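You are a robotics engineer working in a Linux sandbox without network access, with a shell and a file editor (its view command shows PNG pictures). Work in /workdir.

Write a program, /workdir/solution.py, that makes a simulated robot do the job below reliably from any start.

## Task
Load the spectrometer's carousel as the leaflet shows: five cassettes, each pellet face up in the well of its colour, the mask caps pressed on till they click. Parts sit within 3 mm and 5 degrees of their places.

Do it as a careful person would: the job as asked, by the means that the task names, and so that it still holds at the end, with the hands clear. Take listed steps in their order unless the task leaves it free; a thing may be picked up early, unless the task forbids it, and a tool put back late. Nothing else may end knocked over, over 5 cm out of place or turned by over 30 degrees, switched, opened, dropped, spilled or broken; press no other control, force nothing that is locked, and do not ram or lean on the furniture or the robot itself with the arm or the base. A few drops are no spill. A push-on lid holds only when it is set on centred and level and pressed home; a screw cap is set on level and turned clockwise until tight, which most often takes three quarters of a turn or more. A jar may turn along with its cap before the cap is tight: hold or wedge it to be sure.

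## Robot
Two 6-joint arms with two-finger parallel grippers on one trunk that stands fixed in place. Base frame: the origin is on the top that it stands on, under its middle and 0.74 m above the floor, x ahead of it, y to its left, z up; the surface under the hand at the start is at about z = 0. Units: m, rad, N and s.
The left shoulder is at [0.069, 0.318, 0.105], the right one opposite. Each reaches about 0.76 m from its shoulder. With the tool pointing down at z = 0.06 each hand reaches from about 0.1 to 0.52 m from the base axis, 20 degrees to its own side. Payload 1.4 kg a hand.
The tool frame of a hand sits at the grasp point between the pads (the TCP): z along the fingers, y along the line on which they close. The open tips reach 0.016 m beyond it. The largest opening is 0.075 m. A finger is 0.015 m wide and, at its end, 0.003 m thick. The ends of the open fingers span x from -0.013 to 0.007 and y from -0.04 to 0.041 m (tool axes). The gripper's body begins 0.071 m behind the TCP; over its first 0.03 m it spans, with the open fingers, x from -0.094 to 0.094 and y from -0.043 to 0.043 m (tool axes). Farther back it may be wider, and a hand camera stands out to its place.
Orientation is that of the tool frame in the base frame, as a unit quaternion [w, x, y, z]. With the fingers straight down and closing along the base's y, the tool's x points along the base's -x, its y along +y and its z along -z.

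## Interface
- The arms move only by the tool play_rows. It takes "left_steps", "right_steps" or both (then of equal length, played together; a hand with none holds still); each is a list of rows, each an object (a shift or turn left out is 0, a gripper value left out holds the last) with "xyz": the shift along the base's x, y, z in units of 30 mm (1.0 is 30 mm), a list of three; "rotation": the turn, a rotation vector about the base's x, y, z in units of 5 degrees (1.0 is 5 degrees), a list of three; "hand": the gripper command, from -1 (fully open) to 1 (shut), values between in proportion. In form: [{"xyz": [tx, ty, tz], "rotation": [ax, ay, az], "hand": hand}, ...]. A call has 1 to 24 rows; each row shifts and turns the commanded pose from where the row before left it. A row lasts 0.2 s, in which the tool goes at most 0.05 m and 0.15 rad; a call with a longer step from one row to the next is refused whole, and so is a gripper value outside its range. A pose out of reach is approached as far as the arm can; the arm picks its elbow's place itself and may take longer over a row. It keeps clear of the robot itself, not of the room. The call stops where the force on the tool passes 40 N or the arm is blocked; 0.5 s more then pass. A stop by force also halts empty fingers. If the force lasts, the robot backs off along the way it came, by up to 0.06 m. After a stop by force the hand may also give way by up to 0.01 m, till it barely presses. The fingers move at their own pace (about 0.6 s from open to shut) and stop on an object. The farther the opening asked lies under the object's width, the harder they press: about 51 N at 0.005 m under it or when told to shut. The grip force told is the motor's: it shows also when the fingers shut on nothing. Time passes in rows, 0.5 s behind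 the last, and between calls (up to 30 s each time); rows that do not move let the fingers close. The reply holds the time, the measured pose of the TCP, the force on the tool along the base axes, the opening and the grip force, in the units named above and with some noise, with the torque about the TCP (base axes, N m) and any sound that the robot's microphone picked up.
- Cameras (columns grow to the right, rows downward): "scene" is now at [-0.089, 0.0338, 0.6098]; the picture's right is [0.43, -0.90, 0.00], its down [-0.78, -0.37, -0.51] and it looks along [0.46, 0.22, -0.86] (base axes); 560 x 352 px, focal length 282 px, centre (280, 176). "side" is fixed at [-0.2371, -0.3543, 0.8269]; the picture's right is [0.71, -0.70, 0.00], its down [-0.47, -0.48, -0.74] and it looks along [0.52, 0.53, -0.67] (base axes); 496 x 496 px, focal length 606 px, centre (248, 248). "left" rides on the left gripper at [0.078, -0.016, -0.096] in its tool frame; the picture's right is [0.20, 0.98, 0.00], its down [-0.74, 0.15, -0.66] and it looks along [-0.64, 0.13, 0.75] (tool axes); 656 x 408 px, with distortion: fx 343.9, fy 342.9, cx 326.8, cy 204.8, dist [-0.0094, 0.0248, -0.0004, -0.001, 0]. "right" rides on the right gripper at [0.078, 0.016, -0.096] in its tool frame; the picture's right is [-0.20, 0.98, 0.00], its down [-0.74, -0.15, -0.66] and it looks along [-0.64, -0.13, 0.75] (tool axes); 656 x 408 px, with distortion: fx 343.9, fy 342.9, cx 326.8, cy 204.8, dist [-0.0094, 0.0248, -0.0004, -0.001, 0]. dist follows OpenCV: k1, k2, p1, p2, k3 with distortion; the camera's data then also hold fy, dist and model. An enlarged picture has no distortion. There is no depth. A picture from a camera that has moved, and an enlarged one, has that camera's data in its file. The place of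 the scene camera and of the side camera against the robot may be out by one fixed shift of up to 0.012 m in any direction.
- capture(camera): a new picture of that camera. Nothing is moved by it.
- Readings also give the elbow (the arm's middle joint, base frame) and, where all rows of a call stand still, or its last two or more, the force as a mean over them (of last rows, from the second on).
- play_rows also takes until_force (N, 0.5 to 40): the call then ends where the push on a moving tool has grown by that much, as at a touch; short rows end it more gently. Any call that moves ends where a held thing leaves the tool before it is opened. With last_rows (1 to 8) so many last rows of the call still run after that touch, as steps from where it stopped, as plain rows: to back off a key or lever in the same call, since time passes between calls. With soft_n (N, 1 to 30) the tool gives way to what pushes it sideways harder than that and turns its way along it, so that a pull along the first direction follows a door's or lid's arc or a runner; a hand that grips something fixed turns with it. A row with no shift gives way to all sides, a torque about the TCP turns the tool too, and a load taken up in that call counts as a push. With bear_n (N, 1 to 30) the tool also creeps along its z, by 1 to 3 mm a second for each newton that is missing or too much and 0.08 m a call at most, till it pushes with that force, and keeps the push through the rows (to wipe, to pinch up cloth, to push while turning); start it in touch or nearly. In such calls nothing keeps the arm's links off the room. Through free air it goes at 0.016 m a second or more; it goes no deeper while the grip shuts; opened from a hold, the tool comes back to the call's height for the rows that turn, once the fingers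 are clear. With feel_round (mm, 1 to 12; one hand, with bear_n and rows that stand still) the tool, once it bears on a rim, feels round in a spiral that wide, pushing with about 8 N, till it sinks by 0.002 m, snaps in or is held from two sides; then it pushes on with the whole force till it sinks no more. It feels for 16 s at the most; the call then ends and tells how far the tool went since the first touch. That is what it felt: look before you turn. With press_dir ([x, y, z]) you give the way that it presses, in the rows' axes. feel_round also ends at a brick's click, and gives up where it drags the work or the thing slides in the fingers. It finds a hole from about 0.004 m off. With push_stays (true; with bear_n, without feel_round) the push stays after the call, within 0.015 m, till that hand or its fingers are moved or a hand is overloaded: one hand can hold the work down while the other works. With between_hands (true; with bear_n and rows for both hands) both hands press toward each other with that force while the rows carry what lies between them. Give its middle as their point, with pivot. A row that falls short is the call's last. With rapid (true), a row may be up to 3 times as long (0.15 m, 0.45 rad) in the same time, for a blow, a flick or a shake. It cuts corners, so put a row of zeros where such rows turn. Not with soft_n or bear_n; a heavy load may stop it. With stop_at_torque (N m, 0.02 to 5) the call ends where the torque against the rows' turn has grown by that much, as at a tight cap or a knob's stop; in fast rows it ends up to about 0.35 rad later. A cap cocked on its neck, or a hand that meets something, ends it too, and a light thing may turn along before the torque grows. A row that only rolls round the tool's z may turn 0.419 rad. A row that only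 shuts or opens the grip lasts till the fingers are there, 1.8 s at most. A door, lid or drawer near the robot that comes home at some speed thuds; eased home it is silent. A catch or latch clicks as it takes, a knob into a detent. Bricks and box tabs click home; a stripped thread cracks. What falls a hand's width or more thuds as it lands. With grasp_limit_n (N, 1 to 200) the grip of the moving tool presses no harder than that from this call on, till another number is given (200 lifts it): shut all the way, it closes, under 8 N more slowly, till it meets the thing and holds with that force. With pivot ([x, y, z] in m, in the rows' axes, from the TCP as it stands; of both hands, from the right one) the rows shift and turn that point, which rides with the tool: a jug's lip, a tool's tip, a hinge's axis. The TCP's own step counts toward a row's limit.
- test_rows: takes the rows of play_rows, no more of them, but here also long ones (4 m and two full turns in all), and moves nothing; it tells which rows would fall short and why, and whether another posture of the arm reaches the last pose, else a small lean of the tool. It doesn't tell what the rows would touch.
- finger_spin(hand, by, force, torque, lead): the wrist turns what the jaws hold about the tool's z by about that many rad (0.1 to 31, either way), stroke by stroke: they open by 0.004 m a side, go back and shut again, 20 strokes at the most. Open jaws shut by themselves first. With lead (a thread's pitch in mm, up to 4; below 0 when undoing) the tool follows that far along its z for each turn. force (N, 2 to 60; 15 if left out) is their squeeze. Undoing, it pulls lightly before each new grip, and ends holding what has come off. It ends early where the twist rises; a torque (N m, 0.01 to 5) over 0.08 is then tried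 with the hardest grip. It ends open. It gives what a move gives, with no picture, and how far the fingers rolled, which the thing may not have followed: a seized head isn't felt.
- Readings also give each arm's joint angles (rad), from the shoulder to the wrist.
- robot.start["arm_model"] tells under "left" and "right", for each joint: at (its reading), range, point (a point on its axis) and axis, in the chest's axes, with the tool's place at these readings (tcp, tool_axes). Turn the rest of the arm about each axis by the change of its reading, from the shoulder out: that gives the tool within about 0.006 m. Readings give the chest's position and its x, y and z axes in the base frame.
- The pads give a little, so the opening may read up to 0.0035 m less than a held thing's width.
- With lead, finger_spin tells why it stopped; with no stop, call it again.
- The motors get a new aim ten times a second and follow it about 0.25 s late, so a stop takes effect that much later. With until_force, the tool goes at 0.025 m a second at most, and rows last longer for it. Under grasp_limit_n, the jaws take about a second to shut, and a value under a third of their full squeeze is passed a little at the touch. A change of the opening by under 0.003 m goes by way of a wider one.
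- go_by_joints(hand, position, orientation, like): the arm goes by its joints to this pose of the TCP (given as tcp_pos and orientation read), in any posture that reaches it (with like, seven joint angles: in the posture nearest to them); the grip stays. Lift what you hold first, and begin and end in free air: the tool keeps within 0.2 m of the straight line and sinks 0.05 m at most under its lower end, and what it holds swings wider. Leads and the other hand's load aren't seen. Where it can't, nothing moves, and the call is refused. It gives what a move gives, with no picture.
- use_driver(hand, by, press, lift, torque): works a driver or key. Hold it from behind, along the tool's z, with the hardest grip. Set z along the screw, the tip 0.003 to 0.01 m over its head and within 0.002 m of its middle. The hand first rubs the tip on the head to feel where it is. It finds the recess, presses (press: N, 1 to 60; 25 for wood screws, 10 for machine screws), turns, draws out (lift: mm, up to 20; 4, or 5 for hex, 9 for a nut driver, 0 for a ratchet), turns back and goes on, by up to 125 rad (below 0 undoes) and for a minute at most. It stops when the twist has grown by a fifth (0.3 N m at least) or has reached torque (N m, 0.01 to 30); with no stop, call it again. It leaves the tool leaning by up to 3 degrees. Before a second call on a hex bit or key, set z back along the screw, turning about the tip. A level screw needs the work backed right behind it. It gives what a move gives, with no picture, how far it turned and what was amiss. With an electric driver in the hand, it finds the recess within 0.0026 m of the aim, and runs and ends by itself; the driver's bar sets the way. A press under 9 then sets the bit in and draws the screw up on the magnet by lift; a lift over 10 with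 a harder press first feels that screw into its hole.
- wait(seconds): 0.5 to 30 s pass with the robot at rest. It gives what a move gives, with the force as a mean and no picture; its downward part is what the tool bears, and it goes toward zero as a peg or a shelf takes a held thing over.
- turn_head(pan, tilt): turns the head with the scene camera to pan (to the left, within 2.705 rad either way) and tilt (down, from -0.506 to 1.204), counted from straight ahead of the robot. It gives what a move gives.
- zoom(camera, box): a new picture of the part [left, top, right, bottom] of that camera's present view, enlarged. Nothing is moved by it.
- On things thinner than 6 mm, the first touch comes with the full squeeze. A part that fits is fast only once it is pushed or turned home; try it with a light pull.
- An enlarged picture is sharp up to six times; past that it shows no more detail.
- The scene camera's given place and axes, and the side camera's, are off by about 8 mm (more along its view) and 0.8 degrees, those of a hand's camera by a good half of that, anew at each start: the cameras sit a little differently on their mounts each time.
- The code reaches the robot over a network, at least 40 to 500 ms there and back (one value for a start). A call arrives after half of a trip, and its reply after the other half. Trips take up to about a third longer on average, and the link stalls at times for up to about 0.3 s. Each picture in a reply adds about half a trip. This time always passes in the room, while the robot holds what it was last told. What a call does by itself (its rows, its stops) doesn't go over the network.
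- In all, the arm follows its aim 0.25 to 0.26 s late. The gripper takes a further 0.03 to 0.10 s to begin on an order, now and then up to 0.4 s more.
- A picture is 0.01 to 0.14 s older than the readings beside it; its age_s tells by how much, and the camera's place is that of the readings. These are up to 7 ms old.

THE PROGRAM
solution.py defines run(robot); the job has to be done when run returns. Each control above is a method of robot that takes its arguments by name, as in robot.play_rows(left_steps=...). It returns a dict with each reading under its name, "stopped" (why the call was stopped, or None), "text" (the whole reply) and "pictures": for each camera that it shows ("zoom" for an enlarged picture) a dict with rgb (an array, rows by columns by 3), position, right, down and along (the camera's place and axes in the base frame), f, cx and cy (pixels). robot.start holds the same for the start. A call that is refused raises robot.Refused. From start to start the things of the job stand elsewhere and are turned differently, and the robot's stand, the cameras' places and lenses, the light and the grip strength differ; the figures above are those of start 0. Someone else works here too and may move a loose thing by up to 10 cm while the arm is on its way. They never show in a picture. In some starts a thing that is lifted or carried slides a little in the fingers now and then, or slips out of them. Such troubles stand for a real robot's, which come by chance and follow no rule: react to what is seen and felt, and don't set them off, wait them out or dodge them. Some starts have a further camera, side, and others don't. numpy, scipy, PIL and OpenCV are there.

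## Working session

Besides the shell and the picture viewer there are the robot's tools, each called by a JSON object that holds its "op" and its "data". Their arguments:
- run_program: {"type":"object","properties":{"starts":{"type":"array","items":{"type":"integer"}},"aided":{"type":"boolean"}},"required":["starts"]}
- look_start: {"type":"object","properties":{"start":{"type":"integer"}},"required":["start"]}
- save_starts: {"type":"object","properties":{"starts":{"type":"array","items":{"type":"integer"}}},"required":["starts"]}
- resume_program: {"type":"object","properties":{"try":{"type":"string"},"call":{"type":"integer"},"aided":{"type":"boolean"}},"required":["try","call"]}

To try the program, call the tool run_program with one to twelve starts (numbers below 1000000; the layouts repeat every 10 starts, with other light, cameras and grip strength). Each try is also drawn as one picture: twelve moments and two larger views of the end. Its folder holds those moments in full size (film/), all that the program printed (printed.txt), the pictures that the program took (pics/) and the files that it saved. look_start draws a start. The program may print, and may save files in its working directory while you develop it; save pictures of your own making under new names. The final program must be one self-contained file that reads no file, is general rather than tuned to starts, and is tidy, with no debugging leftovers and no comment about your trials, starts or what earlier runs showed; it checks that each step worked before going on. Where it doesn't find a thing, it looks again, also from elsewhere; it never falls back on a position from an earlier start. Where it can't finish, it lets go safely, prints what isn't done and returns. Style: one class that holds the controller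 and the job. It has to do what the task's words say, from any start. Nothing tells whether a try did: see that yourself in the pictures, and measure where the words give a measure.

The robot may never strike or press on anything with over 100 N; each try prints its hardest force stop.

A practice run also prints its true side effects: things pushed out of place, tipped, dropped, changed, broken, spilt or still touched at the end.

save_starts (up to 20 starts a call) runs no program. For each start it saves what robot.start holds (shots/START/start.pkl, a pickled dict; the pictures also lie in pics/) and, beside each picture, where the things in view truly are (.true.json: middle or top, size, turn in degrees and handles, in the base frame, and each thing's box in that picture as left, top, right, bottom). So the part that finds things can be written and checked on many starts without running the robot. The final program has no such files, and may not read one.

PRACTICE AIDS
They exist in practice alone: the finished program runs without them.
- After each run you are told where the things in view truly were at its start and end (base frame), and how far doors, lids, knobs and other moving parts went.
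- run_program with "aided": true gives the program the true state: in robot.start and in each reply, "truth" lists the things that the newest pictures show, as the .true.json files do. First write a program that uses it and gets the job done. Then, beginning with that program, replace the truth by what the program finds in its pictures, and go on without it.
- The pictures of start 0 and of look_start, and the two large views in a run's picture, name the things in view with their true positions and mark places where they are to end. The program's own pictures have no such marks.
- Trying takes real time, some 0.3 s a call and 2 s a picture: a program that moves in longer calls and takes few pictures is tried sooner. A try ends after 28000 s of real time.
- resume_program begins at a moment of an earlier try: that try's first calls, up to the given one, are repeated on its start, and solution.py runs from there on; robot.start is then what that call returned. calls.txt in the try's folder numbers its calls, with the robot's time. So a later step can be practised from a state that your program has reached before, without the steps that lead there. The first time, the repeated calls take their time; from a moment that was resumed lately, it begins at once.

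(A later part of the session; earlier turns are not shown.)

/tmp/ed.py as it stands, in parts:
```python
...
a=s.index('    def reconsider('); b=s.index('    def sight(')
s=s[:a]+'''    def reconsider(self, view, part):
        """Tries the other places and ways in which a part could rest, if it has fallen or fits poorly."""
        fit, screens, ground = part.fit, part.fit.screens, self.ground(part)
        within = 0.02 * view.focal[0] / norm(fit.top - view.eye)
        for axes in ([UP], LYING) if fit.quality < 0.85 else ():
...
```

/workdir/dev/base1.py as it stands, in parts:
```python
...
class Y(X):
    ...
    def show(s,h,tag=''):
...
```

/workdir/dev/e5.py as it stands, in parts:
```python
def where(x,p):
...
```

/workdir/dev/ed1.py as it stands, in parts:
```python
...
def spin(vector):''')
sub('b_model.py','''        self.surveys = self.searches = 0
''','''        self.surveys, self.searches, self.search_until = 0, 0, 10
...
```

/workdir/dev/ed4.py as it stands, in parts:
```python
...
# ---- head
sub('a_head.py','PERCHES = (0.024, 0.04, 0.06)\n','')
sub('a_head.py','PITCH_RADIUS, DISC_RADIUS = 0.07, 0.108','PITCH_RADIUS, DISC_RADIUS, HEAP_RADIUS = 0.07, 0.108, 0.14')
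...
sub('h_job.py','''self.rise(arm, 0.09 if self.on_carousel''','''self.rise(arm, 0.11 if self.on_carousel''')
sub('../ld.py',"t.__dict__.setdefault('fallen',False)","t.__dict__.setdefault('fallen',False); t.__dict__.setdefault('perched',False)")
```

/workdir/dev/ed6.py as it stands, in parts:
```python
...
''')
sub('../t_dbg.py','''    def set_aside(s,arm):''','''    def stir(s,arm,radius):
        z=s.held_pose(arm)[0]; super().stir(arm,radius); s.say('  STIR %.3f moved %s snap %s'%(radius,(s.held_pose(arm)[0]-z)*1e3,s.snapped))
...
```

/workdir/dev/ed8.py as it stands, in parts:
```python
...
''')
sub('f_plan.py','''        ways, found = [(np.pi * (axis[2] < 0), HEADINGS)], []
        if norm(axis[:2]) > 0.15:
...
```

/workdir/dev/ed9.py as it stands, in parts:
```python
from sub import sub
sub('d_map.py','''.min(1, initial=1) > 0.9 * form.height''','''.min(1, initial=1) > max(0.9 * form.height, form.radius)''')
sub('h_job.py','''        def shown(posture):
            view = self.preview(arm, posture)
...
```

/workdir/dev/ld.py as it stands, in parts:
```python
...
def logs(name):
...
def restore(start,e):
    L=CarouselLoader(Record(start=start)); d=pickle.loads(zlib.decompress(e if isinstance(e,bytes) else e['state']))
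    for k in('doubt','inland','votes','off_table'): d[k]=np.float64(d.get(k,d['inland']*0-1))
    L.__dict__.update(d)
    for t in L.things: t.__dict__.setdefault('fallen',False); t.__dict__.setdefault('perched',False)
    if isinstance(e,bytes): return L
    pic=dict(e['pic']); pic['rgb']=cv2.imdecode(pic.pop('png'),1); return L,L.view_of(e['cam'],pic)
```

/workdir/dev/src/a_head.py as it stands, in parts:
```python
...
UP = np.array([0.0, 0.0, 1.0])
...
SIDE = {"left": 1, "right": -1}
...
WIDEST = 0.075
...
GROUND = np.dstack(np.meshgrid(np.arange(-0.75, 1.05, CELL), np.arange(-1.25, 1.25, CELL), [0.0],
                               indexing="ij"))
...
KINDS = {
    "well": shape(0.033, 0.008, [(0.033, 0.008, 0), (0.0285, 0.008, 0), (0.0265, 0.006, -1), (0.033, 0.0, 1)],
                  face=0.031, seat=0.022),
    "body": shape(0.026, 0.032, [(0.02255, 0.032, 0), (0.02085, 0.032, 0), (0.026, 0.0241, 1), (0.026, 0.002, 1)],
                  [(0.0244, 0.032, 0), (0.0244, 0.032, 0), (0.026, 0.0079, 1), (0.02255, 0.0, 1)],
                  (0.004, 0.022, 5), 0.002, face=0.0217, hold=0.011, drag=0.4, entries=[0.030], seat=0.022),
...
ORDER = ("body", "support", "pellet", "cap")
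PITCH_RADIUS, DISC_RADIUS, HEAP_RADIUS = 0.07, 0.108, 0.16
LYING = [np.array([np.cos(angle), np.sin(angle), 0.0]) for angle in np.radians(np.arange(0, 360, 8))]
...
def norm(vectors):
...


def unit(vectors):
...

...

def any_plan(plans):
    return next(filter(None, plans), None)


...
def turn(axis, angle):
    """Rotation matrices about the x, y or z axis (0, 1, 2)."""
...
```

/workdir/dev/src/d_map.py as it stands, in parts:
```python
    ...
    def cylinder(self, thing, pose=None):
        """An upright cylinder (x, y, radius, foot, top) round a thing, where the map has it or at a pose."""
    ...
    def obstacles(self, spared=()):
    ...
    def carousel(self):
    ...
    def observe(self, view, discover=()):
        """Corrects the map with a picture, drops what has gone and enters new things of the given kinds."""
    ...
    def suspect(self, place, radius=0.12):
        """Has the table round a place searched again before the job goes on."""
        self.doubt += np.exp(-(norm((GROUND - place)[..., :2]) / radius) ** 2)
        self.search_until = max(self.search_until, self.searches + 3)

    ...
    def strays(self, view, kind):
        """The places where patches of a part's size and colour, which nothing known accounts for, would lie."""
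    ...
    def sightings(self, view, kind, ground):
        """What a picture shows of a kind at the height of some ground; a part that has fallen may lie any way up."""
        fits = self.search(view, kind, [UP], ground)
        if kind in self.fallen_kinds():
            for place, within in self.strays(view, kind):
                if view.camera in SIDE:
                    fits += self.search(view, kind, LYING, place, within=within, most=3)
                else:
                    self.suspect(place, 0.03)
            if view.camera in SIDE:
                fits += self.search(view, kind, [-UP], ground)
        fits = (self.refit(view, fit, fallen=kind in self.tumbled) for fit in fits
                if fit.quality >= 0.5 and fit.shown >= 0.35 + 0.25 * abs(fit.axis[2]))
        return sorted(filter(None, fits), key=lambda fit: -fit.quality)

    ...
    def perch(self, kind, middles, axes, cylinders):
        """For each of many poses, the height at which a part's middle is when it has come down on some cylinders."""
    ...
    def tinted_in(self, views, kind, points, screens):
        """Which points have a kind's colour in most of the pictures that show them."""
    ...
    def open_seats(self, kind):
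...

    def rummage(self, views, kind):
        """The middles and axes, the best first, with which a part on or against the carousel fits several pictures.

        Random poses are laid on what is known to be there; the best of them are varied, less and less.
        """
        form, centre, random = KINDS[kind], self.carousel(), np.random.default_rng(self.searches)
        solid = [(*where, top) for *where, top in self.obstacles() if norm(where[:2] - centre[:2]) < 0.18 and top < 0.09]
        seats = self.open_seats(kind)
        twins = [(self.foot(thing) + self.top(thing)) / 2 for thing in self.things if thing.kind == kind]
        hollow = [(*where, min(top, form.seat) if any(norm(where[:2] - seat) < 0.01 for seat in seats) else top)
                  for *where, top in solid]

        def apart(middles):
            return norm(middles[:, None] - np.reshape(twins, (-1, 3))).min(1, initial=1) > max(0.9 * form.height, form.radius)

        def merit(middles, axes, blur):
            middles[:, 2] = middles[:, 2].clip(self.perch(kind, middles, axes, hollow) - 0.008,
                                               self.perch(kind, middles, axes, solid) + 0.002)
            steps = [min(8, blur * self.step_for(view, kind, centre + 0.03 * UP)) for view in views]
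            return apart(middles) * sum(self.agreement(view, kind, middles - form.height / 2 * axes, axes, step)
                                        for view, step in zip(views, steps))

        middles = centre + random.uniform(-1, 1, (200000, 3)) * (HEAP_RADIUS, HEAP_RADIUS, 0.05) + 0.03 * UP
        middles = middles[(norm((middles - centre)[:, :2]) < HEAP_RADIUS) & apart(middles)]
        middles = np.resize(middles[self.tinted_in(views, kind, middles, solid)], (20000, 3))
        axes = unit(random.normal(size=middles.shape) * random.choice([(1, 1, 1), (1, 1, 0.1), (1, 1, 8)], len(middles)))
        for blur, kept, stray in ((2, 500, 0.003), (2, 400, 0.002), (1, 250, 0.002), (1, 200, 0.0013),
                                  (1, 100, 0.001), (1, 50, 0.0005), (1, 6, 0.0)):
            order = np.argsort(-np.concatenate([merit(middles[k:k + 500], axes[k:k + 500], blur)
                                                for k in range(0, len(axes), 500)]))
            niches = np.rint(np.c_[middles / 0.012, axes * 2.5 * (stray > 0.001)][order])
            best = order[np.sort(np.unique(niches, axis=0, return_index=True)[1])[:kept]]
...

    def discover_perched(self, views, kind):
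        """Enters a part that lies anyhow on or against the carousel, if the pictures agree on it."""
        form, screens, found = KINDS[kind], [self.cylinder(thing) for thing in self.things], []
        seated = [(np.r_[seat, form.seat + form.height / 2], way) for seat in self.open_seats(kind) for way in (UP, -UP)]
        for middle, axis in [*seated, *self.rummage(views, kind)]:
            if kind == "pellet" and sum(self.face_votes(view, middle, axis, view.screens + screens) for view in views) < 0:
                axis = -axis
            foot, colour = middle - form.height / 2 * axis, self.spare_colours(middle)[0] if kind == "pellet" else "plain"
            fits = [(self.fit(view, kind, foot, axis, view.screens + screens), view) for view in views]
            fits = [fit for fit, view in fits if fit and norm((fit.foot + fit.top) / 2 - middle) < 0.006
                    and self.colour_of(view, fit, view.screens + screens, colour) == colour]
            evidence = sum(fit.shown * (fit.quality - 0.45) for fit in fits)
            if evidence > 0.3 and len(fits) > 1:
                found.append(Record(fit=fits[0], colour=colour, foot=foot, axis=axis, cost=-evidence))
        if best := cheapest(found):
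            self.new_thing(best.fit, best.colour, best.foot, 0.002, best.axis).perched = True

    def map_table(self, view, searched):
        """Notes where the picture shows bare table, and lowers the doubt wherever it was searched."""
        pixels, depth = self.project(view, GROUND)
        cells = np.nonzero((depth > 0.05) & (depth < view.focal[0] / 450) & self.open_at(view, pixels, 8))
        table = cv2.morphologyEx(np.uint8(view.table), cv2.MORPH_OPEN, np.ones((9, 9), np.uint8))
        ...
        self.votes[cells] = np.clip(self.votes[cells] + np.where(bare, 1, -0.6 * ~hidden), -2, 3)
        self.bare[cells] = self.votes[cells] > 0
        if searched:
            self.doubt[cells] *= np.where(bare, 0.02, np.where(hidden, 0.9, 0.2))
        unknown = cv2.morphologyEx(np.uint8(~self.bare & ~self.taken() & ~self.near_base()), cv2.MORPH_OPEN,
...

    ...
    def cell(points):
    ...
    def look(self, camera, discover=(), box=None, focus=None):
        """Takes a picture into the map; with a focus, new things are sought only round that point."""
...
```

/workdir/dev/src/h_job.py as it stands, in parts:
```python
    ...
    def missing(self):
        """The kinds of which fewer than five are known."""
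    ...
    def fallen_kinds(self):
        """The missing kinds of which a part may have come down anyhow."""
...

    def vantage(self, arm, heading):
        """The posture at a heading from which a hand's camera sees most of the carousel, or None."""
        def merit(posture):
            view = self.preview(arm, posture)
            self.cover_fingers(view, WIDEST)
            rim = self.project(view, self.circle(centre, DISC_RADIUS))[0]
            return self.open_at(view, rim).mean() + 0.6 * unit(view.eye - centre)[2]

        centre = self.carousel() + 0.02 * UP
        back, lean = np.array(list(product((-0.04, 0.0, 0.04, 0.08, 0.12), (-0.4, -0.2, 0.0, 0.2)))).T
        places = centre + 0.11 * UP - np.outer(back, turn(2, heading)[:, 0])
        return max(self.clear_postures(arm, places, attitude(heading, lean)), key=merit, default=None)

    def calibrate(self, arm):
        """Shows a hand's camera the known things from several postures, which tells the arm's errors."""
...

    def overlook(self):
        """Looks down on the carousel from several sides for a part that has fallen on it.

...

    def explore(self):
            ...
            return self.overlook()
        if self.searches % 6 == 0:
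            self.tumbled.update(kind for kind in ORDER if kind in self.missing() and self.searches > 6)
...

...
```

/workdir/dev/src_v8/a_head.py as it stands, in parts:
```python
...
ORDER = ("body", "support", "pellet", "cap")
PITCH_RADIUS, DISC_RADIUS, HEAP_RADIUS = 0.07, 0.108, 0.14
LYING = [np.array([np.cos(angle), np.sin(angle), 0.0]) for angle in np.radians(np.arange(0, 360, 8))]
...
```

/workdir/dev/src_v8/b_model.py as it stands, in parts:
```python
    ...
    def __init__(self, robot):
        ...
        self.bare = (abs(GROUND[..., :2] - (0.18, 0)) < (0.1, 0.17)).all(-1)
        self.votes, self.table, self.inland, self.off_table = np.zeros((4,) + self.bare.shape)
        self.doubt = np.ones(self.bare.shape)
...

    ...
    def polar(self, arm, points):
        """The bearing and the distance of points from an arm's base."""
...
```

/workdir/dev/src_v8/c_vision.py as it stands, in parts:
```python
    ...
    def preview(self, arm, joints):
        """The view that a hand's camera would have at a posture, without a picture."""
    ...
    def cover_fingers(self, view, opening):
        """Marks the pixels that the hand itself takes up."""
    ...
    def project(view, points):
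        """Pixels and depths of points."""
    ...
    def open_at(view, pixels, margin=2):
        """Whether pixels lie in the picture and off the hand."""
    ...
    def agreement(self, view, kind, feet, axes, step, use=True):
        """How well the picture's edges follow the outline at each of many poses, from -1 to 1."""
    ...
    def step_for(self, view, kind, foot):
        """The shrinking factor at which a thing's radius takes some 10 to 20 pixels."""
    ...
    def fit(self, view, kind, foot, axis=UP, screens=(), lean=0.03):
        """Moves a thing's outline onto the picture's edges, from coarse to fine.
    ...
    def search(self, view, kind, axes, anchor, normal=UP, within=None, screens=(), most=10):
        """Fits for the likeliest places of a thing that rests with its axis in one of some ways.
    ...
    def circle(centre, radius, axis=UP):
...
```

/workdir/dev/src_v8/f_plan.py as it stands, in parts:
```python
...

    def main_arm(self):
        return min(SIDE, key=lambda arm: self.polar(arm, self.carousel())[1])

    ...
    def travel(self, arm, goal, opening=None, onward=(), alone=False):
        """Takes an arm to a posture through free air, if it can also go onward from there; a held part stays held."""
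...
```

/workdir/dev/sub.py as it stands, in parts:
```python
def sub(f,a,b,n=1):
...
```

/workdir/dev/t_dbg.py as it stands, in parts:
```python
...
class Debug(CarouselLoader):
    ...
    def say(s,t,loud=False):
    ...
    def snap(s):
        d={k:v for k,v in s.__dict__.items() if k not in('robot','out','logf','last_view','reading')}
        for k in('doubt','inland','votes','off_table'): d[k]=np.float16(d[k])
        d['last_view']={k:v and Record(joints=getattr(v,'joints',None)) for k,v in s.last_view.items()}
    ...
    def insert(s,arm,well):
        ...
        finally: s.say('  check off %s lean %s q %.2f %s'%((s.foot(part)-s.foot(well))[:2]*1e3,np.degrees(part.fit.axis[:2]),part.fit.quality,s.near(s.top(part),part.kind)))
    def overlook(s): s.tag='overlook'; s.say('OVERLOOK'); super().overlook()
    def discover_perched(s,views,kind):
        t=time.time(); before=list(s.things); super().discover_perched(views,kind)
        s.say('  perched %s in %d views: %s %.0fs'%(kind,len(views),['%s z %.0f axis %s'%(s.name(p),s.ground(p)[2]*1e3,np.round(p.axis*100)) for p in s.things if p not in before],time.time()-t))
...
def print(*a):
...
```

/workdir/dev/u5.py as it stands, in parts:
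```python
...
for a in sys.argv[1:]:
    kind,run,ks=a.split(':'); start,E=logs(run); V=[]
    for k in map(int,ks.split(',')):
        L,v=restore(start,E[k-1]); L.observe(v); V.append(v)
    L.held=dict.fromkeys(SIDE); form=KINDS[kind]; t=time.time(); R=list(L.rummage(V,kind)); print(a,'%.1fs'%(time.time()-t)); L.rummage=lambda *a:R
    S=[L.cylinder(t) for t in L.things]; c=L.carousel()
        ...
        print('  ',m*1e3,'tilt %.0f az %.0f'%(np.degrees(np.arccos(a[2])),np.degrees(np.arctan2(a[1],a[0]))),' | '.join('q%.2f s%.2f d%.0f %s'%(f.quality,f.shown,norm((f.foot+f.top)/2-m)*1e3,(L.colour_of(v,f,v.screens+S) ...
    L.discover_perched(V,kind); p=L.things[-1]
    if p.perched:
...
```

View /tmp/a.png

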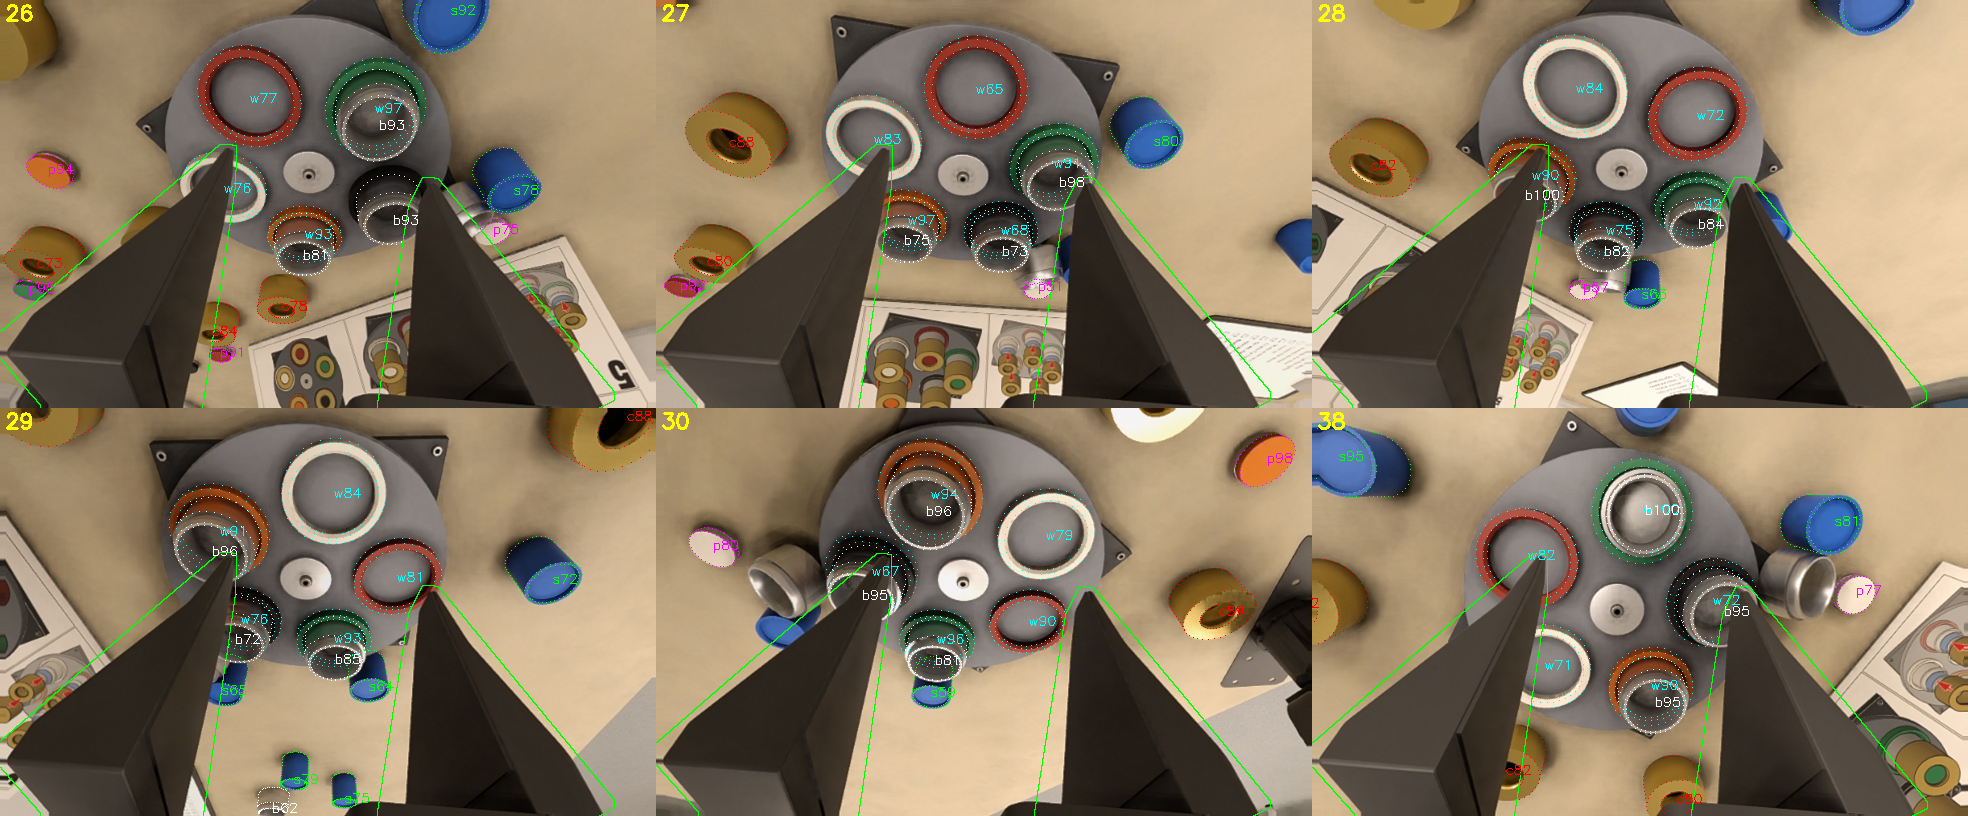

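```bash
cd /workdir/dev; export OMP_NUM_THREADS=1 OPENBLAS_NUM_THREADS=1
cat > u10.py <<'E'
"""u10.py run...: clusters of stray patches in hand views"""
from ld import *
for run in sys.argv[1:]:
    start,E=logs(run); C=[]; n=0
    for k,e in enumerate(E,1):
        if e['cam']=='scene': continue
        L=restore(start,e['state'])
        if not L.fallen_kinds(): continue
        L,v=restore(start,e); n+=1
        for kind in L.fallen_kinds():
            for p,_ in L.strays(v,kind):
                tr=[(norm((np.array(q['centre'])-p)[:2]),q['tilt']) for e2 in E[max(0,k-2):k+1] for q in e2['truth'] if q['name'].endswith(kind)]
                C.append((kind,p,k,*min(tr,default=(9,0)),norm((p-L.carousel())[:2])))
    print(run,n,'views',len(C),'clues')
    while C:
        cnt=[sum(a[0]==b[0] and norm(a[1]-b[1])<.025 for b in C) for a in C]; a=C[int(np.argmax(cnt))]
        G=[b for b in C if a[0]==b[0] and norm(a[1]-b[1])<.025]; C=[b for b in C if not(a[0]==b[0] and norm(a[1]-b[1])<.04)]
        if len({b[2] for b in G})>1: print('   ',a[0],a[1][:2]*1e3,'r %.0f'%(a[5]*1e3),'truth d %.0f tilt %.0f'%(a[3]*1e3,a[4]),[b[2] for b in G][:12],len(G),flush=True)
E
(python3 u10.py $(ls ../runs | grep '^042') > /tmp/u9a.txt 2>&1 &) ; python3 u10.py $(ls ../runs | grep '^041') > /tmp/u9b.txt 2>&1; sleep 15; cat /tmp/u9a.txt /tmp/u9b.txt | cut -c1-130 | head -120
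```

```text
042_start50 30 views 28 clues
    body [127.1 335.3] r 186 truth d 9 tilt 0 [37, 55, 56, 57, 72, 93] 6
    body [378.7   7.6] r 299 truth d 241 tilt 0 [38, 58, 74] 3
    body [624.3 627. ] r 456 truth d 382 tilt 0 [41, 77] 2
    body [342.5 587.4] r 291 truth d 226 tilt 0 [42, 78] 2
042_start52 15 views 12 clues
    cap [407.4 271.4] r 76 truth d 30 tilt 0 [136, 137, 138] 3
042_start53 23 views 13 clues
    cap [532.3 -91.2] r 445 truth d 461 tilt 0 [109, 110, 114, 115, 116] 5
    support [405.1 553.4] r 274 truth d 22 tilt 0 [52, 54] 2
    support [419.9 369.1] r 130 truth d 43 tilt 0 [53, 54] 2
042_start54 8 views 9 clues
    support [337.6 255.3] r 68 truth d 28 tilt 45 [60, 61, 62] 3
042_start55 10 views 11 clues
    cap [ 480.2 -243.7] r 167 truth d 230 tilt 0 [125, 126, 127, 128] 4
042_start57 44 views 16 clues
    cap [380.9 183.2] r 17 truth d 52 tilt 0 [92, 93, 94, 95, 97, 98, 99, 100, 152, 153, 154, 155] 13
042_start58 83 views 113 clues
    body [489.6 194.1] r 132 truth d 10 tilt 28 [27, 38, 40, 41, 56, 66, 68, 69, 82, 83, 84, 86] 31
    body [890.7 605.2] r 669 truth d 184 tilt 0 [30, 102, 162, 168] 4
    body [ 120.3 -462.8] r 705 truth d 648 tilt 0 [39, 67, 87, 107] 4
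    body [636.9 844. ] r 701 truth d 386 tilt 0 [41, 69, 89, 109] 4
    body [776.1 422.2] r 474 truth d 59 tilt 0 [41, 69, 89, 109] 4
    body [ 35.1 225. ] r 323 truth d 272 tilt 0 [85, 125, 144, 184] 4
    body [541.6  99.2] r 210 truth d 100 tilt 28 [82, 110, 130] 3
    body [815.6 203.1] r 458 truth d 318 tilt 28 [107, 127, 168] 3
    body [760.7 741.9] r 675 truth d 264 tilt 0 [28, 34] 2
    body [931.1 551.2] r 673 truth d 188 tilt 0 [35, 128] 2
    body [ 426.1 -252.6] r 458 truth d 389 tilt 0 [37, 183] 2
    body [614.  161.1] r 260 truth d 119 tilt 28 [69, 142] 2
    body [720.  795.2] r 696 truth d 623 tilt 0 [82, 163] 2
    body [ 208.4 -411.5] r 630 truth d 569 tilt 0 [124, 147] 2
042_start59 47 views 116 clues
    pellet [ 498.4 -343.3] r 152 truth d 81 tilt 9 [67, 74, 85, 95, 98, 99, 100, 101, 102, 103, 106, 109] 16
    pellet [390.8 -98.6] r 116 truth d 65 tilt 0 [67, 68, 86, 94, 96, 97, 100, 101, 104, 105, 107, 108] 16
    pellet [ 476.4 -101.9] r 113 truth d 43 tilt 0 [67, 85, 99, 100, 101, 102, 109, 120, 122, 123] 10
    pellet [ 630.2 -258. ] r 204 truth d 44 tilt 0 [73, 74, 95, 98, 103, 106, 118, 119] 8
    pellet [ 547.8 -285.7] r 139 truth d 78 tilt 9 [69, 87, 97, 105, 108, 111, 116, 121] 8
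    pellet [ 374.6 -374.8] r 178 truth d 145 tilt 9 [74, 95, 98, 103, 106, 118, 119] 7
    pellet [ 515.2 -131.9] r 111 truth d 59 tilt 0 [95, 98, 103, 106, 118] 5
    pellet [ 605.3 -336.4] r 216 truth d 150 tilt 9 [91, 96, 104, 107] 4
    pellet [ 588.3 -530.7] r 359 truth d 288 tilt 9 [96, 104, 107, 120] 4
    pellet [ 490.8 -564.7] r 363 truth d 298 tilt 9 [99, 100, 101, 123] 4
    support [ 398.8 -281.6] r 83 truth d 31 tilt 47 [49, 50, 51] 3
    pellet [ 399.5 -417. ] r 213 truth d 167 tilt 9 [85, 102, 122] 3
    pellet [ 770.6 -323.5] r 357 truth d 298 tilt 0 [105, 108, 121] 3
    body [308.5 -89.3] r 171 truth d 6 tilt 0 [22, 23] 2
042_start71 31 views 18 clues
    cap [475.6 208.2] r 50 truth d 81 tilt 0 [166, 167, 168, 169] 4
    body [984.7 574.9] r 672 truth d 231 tilt 0 [39, 68, 87] 3
    body [909.6 483.8] r 561 truth d 495 tilt 0 [69, 88] 2
042_start76 10 views 14 clues
    body [326.6 454.4] r 182 truth d 8 tilt 180 [44, 45] 2
    support [386.3 217.8] r 64 truth d 21 tilt 48 [88, 89] 2
041_start90 16 views 8 clues
    body [420.6 467.2] r 197 truth d 17 tilt 180 [31, 32] 2
    support [295.9 388.2] r 96 truth d 25 tilt 44 [60, 61] 2
041_start91 16 views 15 clues
    support [455.8 172.9] r 29 truth d 20 tilt 91 [52, 53, 54, 55, 56, 57, 60, 61, 62, 63, 64, 65] 12
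    cap [253.8 171.7] r 182 truth d 85 tilt 0 [112, 115] 2
041_start92 6 views 6 clues
    support [417. 192.] r 9 truth d 17 tilt 172 [48, 49, 50, 51] 4
    cap [509.3  53.6] r 164 truth d 102 tilt 0 [126, 127] 2
041_start93 12 views 10 clues
    pellet [444.1 405.5] r 170 truth d 99 tilt 0 [84, 85] 2
041_start94 4 views 3 clues
041_start95 5 views 3 clues
041_start96 53 views 73 clues
    support [395.  249.9] r 41 truth d 13 tilt 83 [51, 52, 53, 54, 56, 57, 58, 59, 72, 73, 74, 75] 48
    support [677.  581.2] r 440 truth d 6 tilt 0 [57, 75, 79, 84, 91, 95, 96, 112, 117, 121, 124, 125] 13
    support [678.  382.7] r 334 truth d 5 tilt 0 [58, 73, 78, 80, 85, 89, 96, 110, 115, 119, 123, 129] 12
041_start97 16 views 10 clues
    cap [295.4  61.5] r 147 truth d 88 tilt 0 [82, 83, 88, 89] 4
    cap [374.7 102.4] r 91 truth d 31 tilt 0 [91, 92, 93] 3
041_start98 55 views 38 clues
    body [689.1 724.5] r 621 truth d 465 tilt 0 [74, 75, 76, 80, 81] 5
    body [767.7 642.6] r 603 truth d 491 tilt 0 [62, 64, 68] 3
    body [793.1 593.3] r 587 truth d 492 tilt 0 [63, 69] 2
041_start99 12 views 8 clues
    pellet [ 606.  -328.1] r 213 truth d 154 tilt 0 [61, 67, 68] 3
    pellet [ 547.9 -162.8] r 117 truth d 52 tilt 0 [60, 68] 2
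    pellet [ 649.5 -246. ] r 218 truth d 46 tilt 0 [60, 68] 2
```

```bash
cd /workdir/dev; export OMP_NUM_THREADS=1 OPENBLAS_NUM_THREADS=1
cat > /tmp/p.py <<'E'
import sys; sys.path.insert(0,'/workdir/dev')
from sub import sub
sub('a_head.py','0.07, 0.108, 0.16','0.07, 0.108, 0.14')
sub('b_model.py','self.votes, self.table, self.inland, self.off_table = np.zeros((4,) + self.bare.shape)','self.votes, self.table, self.inland, self.off_table, self.clues = np.zeros((5,) + self.bare.shape)')
sub('a_head.py','''def any_plan(plans):''','''def bump(place, radius):
    """A weight for each cell of the map that fades away round a place."""
    return np.exp(-(norm((GROUND - place)[..., :2]) / radius) ** 2)


def any_plan(plans):''')
sub('d_map.py','self.doubt += np.exp(-(norm((GROUND - place)[..., :2]) / radius) ** 2)','self.doubt += bump(place, radius)')
sub('d_map.py','''                if view.camera in SIDE:
                    fits += self.search(view, kind, LYING''','''                if view.camera in SIDE:
                    self.clues += bump(place, 0.025)
                    fits += self.search(view, kind, LYING''')
sub('d_map.py','''        self.bare[cells] = self.votes[cells] > 0
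''','''        self.bare[cells] = self.votes[cells] > 0
        self.clues[cells] *= np.where(bare, 0.5, 1)
''')
sub('d_map.py','''    def rummage(self, views, kind):
        """The middles and axes, the best first, with which a part on or against the carousel fits several pictures.
''','''    def rummage(self, views, kind, centre, radius):
        """The middles and axes, the best first, with which a part within a circle fits several pictures.
''')
sub('d_map.py','''        form, centre, random = KINDS[kind], self.carousel(), np.random.default_rng(self.searches)
        solid = [(*where, top) for *where, top in self.obstacles() if norm(where[:2] - centre[:2]) < 0.18 and top < 0.09]
        seats = self.open_seats(kind)
''','''        form, seats, random = KINDS[kind], self.open_seats(kind), np.random.default_rng(self.searches)
        solid = [(x, y, girth, low, top) for x, y, girth, low, top in [(*centre[:2], radius, 0, 0), *self.obstacles()]
                 if norm((x, y) - centre[:2]) < radius + girth + 0.03 and top < 0.09]
''')
sub('d_map.py','''            middles[:, 2] = middles[:, 2].clip(self.perch(kind, middles, axes, hollow) - 0.008,
                                               self.perch(kind, middles, axes, solid) + 0.002)
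            steps = [min(8, blur * self.step_for(view, kind, centre + 0.03 * UP)) for view in views]''',
'''            lowest = self.perch(kind, middles, axes, hollow) - np.minimum(0.008, 0.003 + 0.02 * norm(axes[:, :2]))
            middles[:, 2] = middles[:, 2].clip(lowest, self.perch(kind, middles, axes, solid) + 0.002)
            steps = [min(8, blur * self.step_for(view, kind, centre + 0.03 * UP)) for view in views]''')
sub('d_map.py','''        middles = centre + random.uniform(-1, 1, (200000, 3)) * (HEAP_RADIUS, HEAP_RADIUS, 0.05) + 0.03 * UP
        middles = middles[(norm((middles - centre)[:, :2]) < HEAP_RADIUS) & apart(middles)]''',
'''        middles = random.uniform((*(centre[:2] - radius), 0), (*(centre[:2] + radius), 0.1), (200000, 3))
        middles = middles[(norm((middles - centre)[:, :2]) < radius) & apart(middles)]''')
sub('d_map.py','''    def discover_perched(self, views, kind):
        """Enters a part that lies anyhow on or against the carousel, if the pictures agree on it."""''',
'''    def discover_perched(self, views, kind, centre, radius):
        """Enters a part that lies anyhow on or against other things within a circle, if the pictures agree on it."""''')
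sub('d_map.py','*self.rummage(views, kind)]','*self.rummage(views, kind, centre, radius)]')
sub('h_job.py','''    def vantage(self, arm, heading):
        """The posture at a heading from which a hand's camera sees most of the carousel, or None."""
        def merit(posture):
            view = self.preview(arm, posture)
            self.cover_fingers(view, WIDEST)
            rim = self.project(view, self.circle(centre, DISC_RADIUS))[0]
            return self.open_at(view, rim).mean() + 0.6 * unit(view.eye - centre)[2]

        centre = self.carousel() + 0.02 * UP
        back, lean = np.array(list(product((-0.04, 0.0, 0.04, 0.08, 0.12), (-0.4, -0.2, 0.0, 0.2)))).T
        places = centre + 0.11 * UP - np.outer(back, turn(2, heading)[:, 0])
''','''    def vantage(self, arm, heading, centre, radius):
        """The posture at a heading from which a hand's camera sees most of a circle, or None."""
        def merit(posture):
            view = self.preview(arm, posture)
            self.cover_fingers(view, WIDEST)
            rim = self.project(view, self.circle(centre + 0.02 * UP, 0.8 * radius))[0]
            return self.open_at(view, rim).mean() + 0.6 * unit(view.eye - centre)[2]

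        back, lean = np.array(list(product((-0.04, 0.0, 0.04, 0.08, 0.12), (-0.4, -0.2, 0.0, 0.2)))).T
        places = np.r_[centre[:2], 0.152] - np.outer(back, turn(2, heading)[:, 0])
''')
s=open('src/h_job.py').read(); a=s.index('    def overlook(self):'); b=s.index('        if self.searches % 6 == 0:')
s=s[:a]+'''    def overlook(self, centre, radius):
        """Looks down on a circle from several sides for a part that has fallen there.

        What several pictures agree on goes before what only one of them seems to show.
        """
        arm = self.nearest_arm(centre)
        self.calibrate(arm)
        views, known, doubtful = [], list(self.things), []
        for heading in np.linspace(-1.4, 1.4, 5) + 0.25 * np.sin(self.searches) + self.polar(arm, centre)[0]:
            if (posture := self.vantage(arm, heading, centre, radius)) is not None:
                self.travel(arm, posture, WIDEST)
                views.append(self.look(arm, self.missing()))
                doubtful = [thing for thing in self.things if thing not in known and thing.score < 2]
                if not self.fallen_kinds() and not doubtful:
                    return
        self.things = [thing for thing in self.things if thing not in doubtful]
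        for kind in self.fallen_kinds() if views else ():
            self.discover_perched(views, kind, centre, radius)
        self.things += [thing for thing in doubtful if thing.kind in self.missing()]

    def explore(self):
        """Looks with a hand's camera where a part may have fallen, or where most is still in doubt."""
        self.searches += 1
        if self.fallen_kinds() and (self.searches % 6 == 5 or self.doubt[self.cell(self.carousel())] > 0.4):
            self.doubt[norm((GROUND - self.carousel())[..., :2]) < DISC_RADIUS] = 0
            return self.overlook(self.carousel(), HEAP_RADIUS)
        if self.fallen_kinds() and self.searches % 3 == 1 and self.clues.max() > 2.5:
            clue = GROUND.reshape(-1, 3)[self.clues.argmax()]
            self.clues -= (self.clues.max() + 8) * bump(clue, 0.04)
            return self.overlook(clue, 0.045)
'''+s[b:]
open('src/h_job.py','w').write(s)
sub('f_plan.py','''    def main_arm(self):
        return min(SIDE, key=lambda arm: self.polar(arm, self.carousel())[1])''','''    def nearest_arm(self, point):
        return min(SIDE, key=lambda arm: self.polar(arm, point)[1])

    def main_arm(self):
        return self.nearest_arm(self.carousel())''')
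sub('../t_dbg.py',"def overlook(s): s.tag='overlook'; s.say('OVERLOOK'); super().overlook()","def overlook(s,c,r): s.tag='overlook'; s.say('OVERLOOK %s %.0f'%(c*1e3,r*1e3)); super().overlook(c,r)")
sub('../t_dbg.py',"def discover_perched(s,views,kind):","def discover_perched(s,views,kind,c,r):")
sub('../t_dbg.py',"super().discover_perched(views,kind)","super().discover_perched(views,kind,c,r)")
sub('../t_dbg.py',"for k in('doubt','inland','votes','off_table')","for k in('doubt','inland','votes','off_table','clues')")
sub('../ld.py',"    L.__dict__.update(d)","    d['clues']=np.float64(d.get('clues',L.clues)); L.__dict__.update(d)")
sub('../u5.py',"kind,run,ks=a.split(':');","kind,run,ks,*cl=a.split(':');")
sub('../u5.py',"R=list(L.rummage(V,kind));","CR=(np.r_[eval(cl[0]),0]/1e3,.045) if cl else (L.carousel(),HEAP_RADIUS); R=list(L.rummage(V,kind,*CR));")
sub('../u5.py',"L.discover_perched(V,kind);","L.discover_perched(V,kind,*CR);")
E
python3 /tmp/p.py; grep -H "perched.*\['" ../runs/04[12]*/trace.txt | cut -c9-170
python3 u5.py body:042_start58:26,27,28,29,30:490,190 body:042_start58:38,39,40,41,42:490,190 body:042_start58:66,67,68,69,70:490,190 body:042_start58:106,107,108,109,110
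```

```text
041_start90/trace.txt:[441 v61]   perched support in 5 views: ['support[307.5 366.5] z 41 axis [-51. -46.  73.]'] 15s
041_start91/trace.txt:[479 v65]   perched support in 5 views: ['support[438.4 162.9]~[0.4 0.9 0. ] z 24 axis [38. 93.  0.]'] 18s
041_start92/trace.txt:[364 v51]   perched support in 4 views: ['support[407.5 201.4] z 21 axis [-16.   7.  98.]'] 9s
041_start93/trace.txt:[601 v85]   perched pellet in 5 views: ['black pellet[364.9 343. ] z 58 axis [-18.  -9.  98.]'] 8s
041_start96/trace.txt:[384 v55]   perched support in 5 views: ['support[399.  250.7]~[-1.   0.   0.1] z 23 axis [-99.   2.  12.]'] 11s
041_start96/trace.txt:[405 v59]   perched support in 4 views: ['support[399.1 251.5]~[-1.  -0.   0.1] z 22 axis [-99.  -2.  14.]'] 10s
041_start96/trace.txt:[461 v75]   perched support in 4 views: ['support[398.6 252.3]~[-1.  -0.   0.2] z 20 axis [-99.  -2.  16.]'] 11s
041_start96/trace.txt:[493 v81]   perched support in 4 views: ['support[399.1 251.9]~[-1.  -0.   0.1] z 20 axis [-99.  -2.  14.]'] 14s
041_start96/trace.txt:[519 v86]   perched support in 4 views: ['support[399.  251.6]~[-1.  -0.   0.1] z 22 axis [-99.  -1.  12.]'] 10s
041_start96/trace.txt:[545 v91]   perched support in 4 views: ['support[397.6 251.5]~[-1.  -0.   0.1] z 25 axis [-99.  -1.  11.]'] 9s
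041_start96/trace.txt:[576 v97]   perched support in 4 views: ['support[397.8 251.5]~[-1.  -0.   0.1] z 23 axis [-99.  -2.  14.]'] 9s
041_start96/trace.txt:[634 v113]   perched support in 5 views: ['support[398.  251.4]~[-1.   0.   0.1] z 23 axis [-99.   0.  12.]'] 13s
041_start96/trace.txt:[655 v117]   perched support in 4 views: ['support[398.1 251.3]~[-1.  -0.   0.1] z 22 axis [-99.  -1.  14.]'] 12s
041_start96/trace.txt:[676 v121]   perched support in 4 views: ['support[398.1 251.2]~[-1.   0.   0.1] z 21 axis [-99.   0.  15.]'] 10s
041_start96/trace.txt:[702 v126]   perched support in 5 views: ['support[399.5 251.6]~[-1.  -0.   0.1] z 20 axis [-99.  -2.  13.]'] 13s
041_start96/trace.txt:[723 v130]   perched support in 4 views: ['support[398.2 251.8]~[-1.  -0.   0.1] z 22 axis [-99.  -3.  15.]'] 11s
041_start97/trace.txt:[756 v95]   perched cap in 5 views: ['cap[383.1  98.4]~[-0.4  0.9  0.3] z 39 axis [-36.  87.  33.]'] 13s
041_start98/trace.txt:[231 v38]   perched body in 5 views: ['body[412.9 191. ] z 44 axis [-12.   4.  99.]'] 16s
041_start99/trace.txt:[505 v71]   perched pellet in 5 views: ['green pellet[ 439.7 -211.7]~[ 0.1  0.2 -1. ] z 22 axis [  6.  23. -97.]'] 10s
042_start52/trace.txt:[1025 v138]   perched cap in 4 views: ['cap[380.9 248.8] z 46 axis [  0.   0. 100.]'] 11s
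042_start53/trace.txt:[322 v55]   perched support in 5 views: ['support[376.2 327.8] z 39 axis [-49.  65.  58.]'] 26s
042_start54/trace.txt:[459 v62]   perched support in 5 views: ['support[329.4 246.6] z 37 axis [-70. -16.  69.]'] 14s
042_start55/trace.txt:[264 v50]   perched body in 5 views: ['body[306.6 -79. ]~[-0.  0. -1.] z 26 axis [  -4.    1. -100.]'] 15s
042_start57/trace.txt:[784 v100]   perched cap in 5 views: ['cap[343.2 182.4]~[ 1.  -0.1  0. ] z 26 axis [ 99. -11.   0.]'] 22s
042_start57/trace.txt:[1107 v156]   perched cap in 5 views: ['cap[362.8 187. ]~[ 1.  -0.1 -0.1] z 25 axis [ 99. -12.  -5.]'] 11s
042_start59/trace.txt:[389 v53]   perched support in 5 views: ['support[ 388.8 -249. ] z 39 axis [-43. -55.  72.]'] 13s
042_start71/trace.txt:[581 v89]   perched body in 5 views: ['body[412.9 198.3] z 24 axis [  7.   1. 100.]'] 12s
042_start71/trace.txt:[1227 v169]   perched cap in 4 views: ['cap[465.4 199.4]~[-0.8  0.6 -0.1] z 25 axis [-82.  56. -12.]'] 13s
042_start76/trace.txt:[605 v89]   perched support in 5 views: ['support[381.  204.9] z 37 axis [-77.   5.  64.]'] 12s
body:042_start58:26,27,28,29,30:490,190 9.4s
   truth [(array([498., 189.,  26.]), 28)]
   [445.9 158.9  65.7] tilt 154 az 125 q0.33 s0.55 d13 - | q0.38 s1.00 d7 - | q0.33 s0.91 d1 - | -- | q0.39 s0.65 d4 p
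   [444.6 158.8  66.2] tilt 154 az 125 q0.39 s0.55 d12 - | q0.40 s1.00 d8 - | q0.28 s0.88 d1 - | -- | q0.29 s0.65 d3 p
   [491.1 188.1  26.3] tilt 27 az -8 q0.76 s0.39 d2 p | q0.61 s0.65 d3 p | q0.64 s0.84 d1 p | -- | q0.75 s0.89 d1 p
   FOUND plain [491.1 188.1   0.4] [45. -6. 89.] left cost 9.4 lean 0.50 hold lean 0.97 open 66 0.1s
body:042_start58:38,39,40,41,42:490,190 10.0s
   truth [(array([498., 189.,  26.]), 28)]
   [533.9 156.7  28.3] tilt 154 az 130 q0.27 s1.00 d7 p | -- | q0.43 s1.00 d12 p | q0.26 s0.47 d5 p | q0.29 s0.63 d5 p
   [494.7 186.4  16.6] tilt 20 az -26 q0.40 s0.92 d7 p | -- | q0.39 s0.77 d2 p | q0.41 s0.74 d9 p | --
   [494.3 186.7  19. ] tilt 16 az -24 q0.42 s0.92 d4 p | -- | q0.42 s0.79 d1 p | q0.39 s0.77 d8 p | --
body:042_start58:66,67,68,69,70:490,190 10.4s
   truth [(array([498., 189.,  26.]), 28)]
   [495.8 185.7  17. ] tilt 17 az -26 q0.39 s0.91 d6 p | -- | q0.35 s0.78 d4 p | q0.40 s0.78 d5 p | q0.25 s0.10 d3 -
   [495.  186.3  17.3] tilt 18 az -28 q0.37 s0.91 d6 p | -- | q0.35 s0.78 d5 p | q0.37 s0.77 d10 p | --
   [495.7 186.3  18.1] tilt 17 az -24 q0.37 s0.91 d4 p | -- | q0.39 s0.81 d1 p | q0.42 s0.77 d10 p | --
body:042_start58:106,107,108,109,110 11.0s
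   truth [(array([498., 189.,  26.]), 28)]
   [307.4 250.7  35.8] tilt 165 az -36 q0.56 s0.61 d3 p | q0.51 s0.70 d3 p | q0.53 s0.74 d9 p | q0.34 s0.66 d10 p | q0.31 s0.36 d4 p
   [305.9 250.9  35.9] tilt 168 az 26 q0.35 s0.61 d3 p | q0.48 s0.78 d4 p | q0.46 s0.75 d8 p | q0.40 s0.66 d8 p | q0.52 s0.36 d7 p
   [307.  248.8  42.2] tilt 144 az -20 q0.50 s0.69 d5 p | q0.40 s0.86 d8 p | q0.52 s0.90 d3 p | q0.38 s0.84 d9 p | q0.51 s0.32 d6 p
```

```bash
cd /workdir/dev; export OMP_NUM_THREADS=1 OPENBLAS_NUM_THREADS=1
cat > /tmp/q.py <<'E'
import sys; sys.path.insert(0,'/workdir/dev')
from ld import *
start,E=logs('042_start58'); kind='body'; form=KINDS[kind]
for ks in ((26,27,28,29,30),(38,39,40,41,42),(66,67,68,69,70)):
    V=[]
    for k in ks:
        L,v=restore(start,E[k-1]); L.observe(v); V.append(v)
    S=[L.cylinder(t) for t in L.things]
    for m,a in (((.4911,.1881,.0263),(.45,-.06,.89)),((.4958,.1857,.017),(.26,-.13,.956))):
        m=np.array(m); a=unit(np.array(a))
        F=[L.fit(v,kind,m-form.height/2*a,a,v.screens+S) for v in V]
        c=np.array([.49,.19,0]); solid=[o for o in L.obstacles() if o[4]<.09]
        print(ks[0],'agree',np.round([[L.agreement(v,kind,(m-form.height/2*a)[None],a[None],b*L.step_for(v,kind,c+.03*UP))[0]*100 for v in V] for b in(2,1)]).tolist(),'perch %.0f'%(L.perch(kind,m[None],a[None],solid)[0]*1e3),'tint',L.tinted_in(V,kind,m[None],solid),' | '.join('q%.2f s%.2f d%.0f'%(f.quality,f.shown,norm((f.foot+f.top)/2-m)*1e3) if f else '--' for f,v in zip(F,V)))
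E
python3 /tmp/q.py
```

```text
26 agree [[6.0, -14.0, 16.0, 3.0, 41.0], [23.0, 10.0, 20.0, 3.0, 63.0]] perch 28 tint [ True] q0.71 s0.39 d2 | q0.65 s0.64 d4 | q0.52 s0.36 d1 | -- | q0.74 s0.89 d1
26 agree [[8.0, -21.0, 18.0, -1.0, 15.0], [20.0, 10.0, 24.0, -1.0, 30.0]] perch 25 tint [ True] q0.34 s0.38 d4 | q0.28 s0.64 d2 | q0.31 s0.76 d10 | -- | q0.36 s0.92 d3
38 agree [[35.0, -0.0, 2.0, 14.0, 0.0], [64.0, -1.0, 21.0, 27.0, 0.0]] perch 28 tint [ True] q0.72 s0.93 d1 | -- | q0.62 s0.88 d2 | q0.70 s0.84 d1 | --
38 agree [[30.0, -1.0, 1.0, 12.0, 8.0], [58.0, 1.0, 20.0, 28.0, 4.0]] perch 25 tint [ True] q0.43 s0.92 d6 | -- | q0.42 s0.77 d3 | q0.42 s0.77 d10 | --
66 agree [[36.0, 0.0, 3.0, 22.0, 0.0], [66.0, -1.0, 18.0, 26.0, 1.0]] perch 28 tint [ True] q0.72 s0.93 d1 | -- | q0.56 s0.88 d3 | q0.73 s0.85 d1 | --
66 agree [[31.0, 1.0, -1.0, 19.0, 7.0], [58.0, 1.0, 19.0, 28.0, 6.0]] perch 25 tint [ True] q0.36 s0.91 d6 | -- | q0.32 s0.76 d4 | q0.31 s0.77 d8 | --
```

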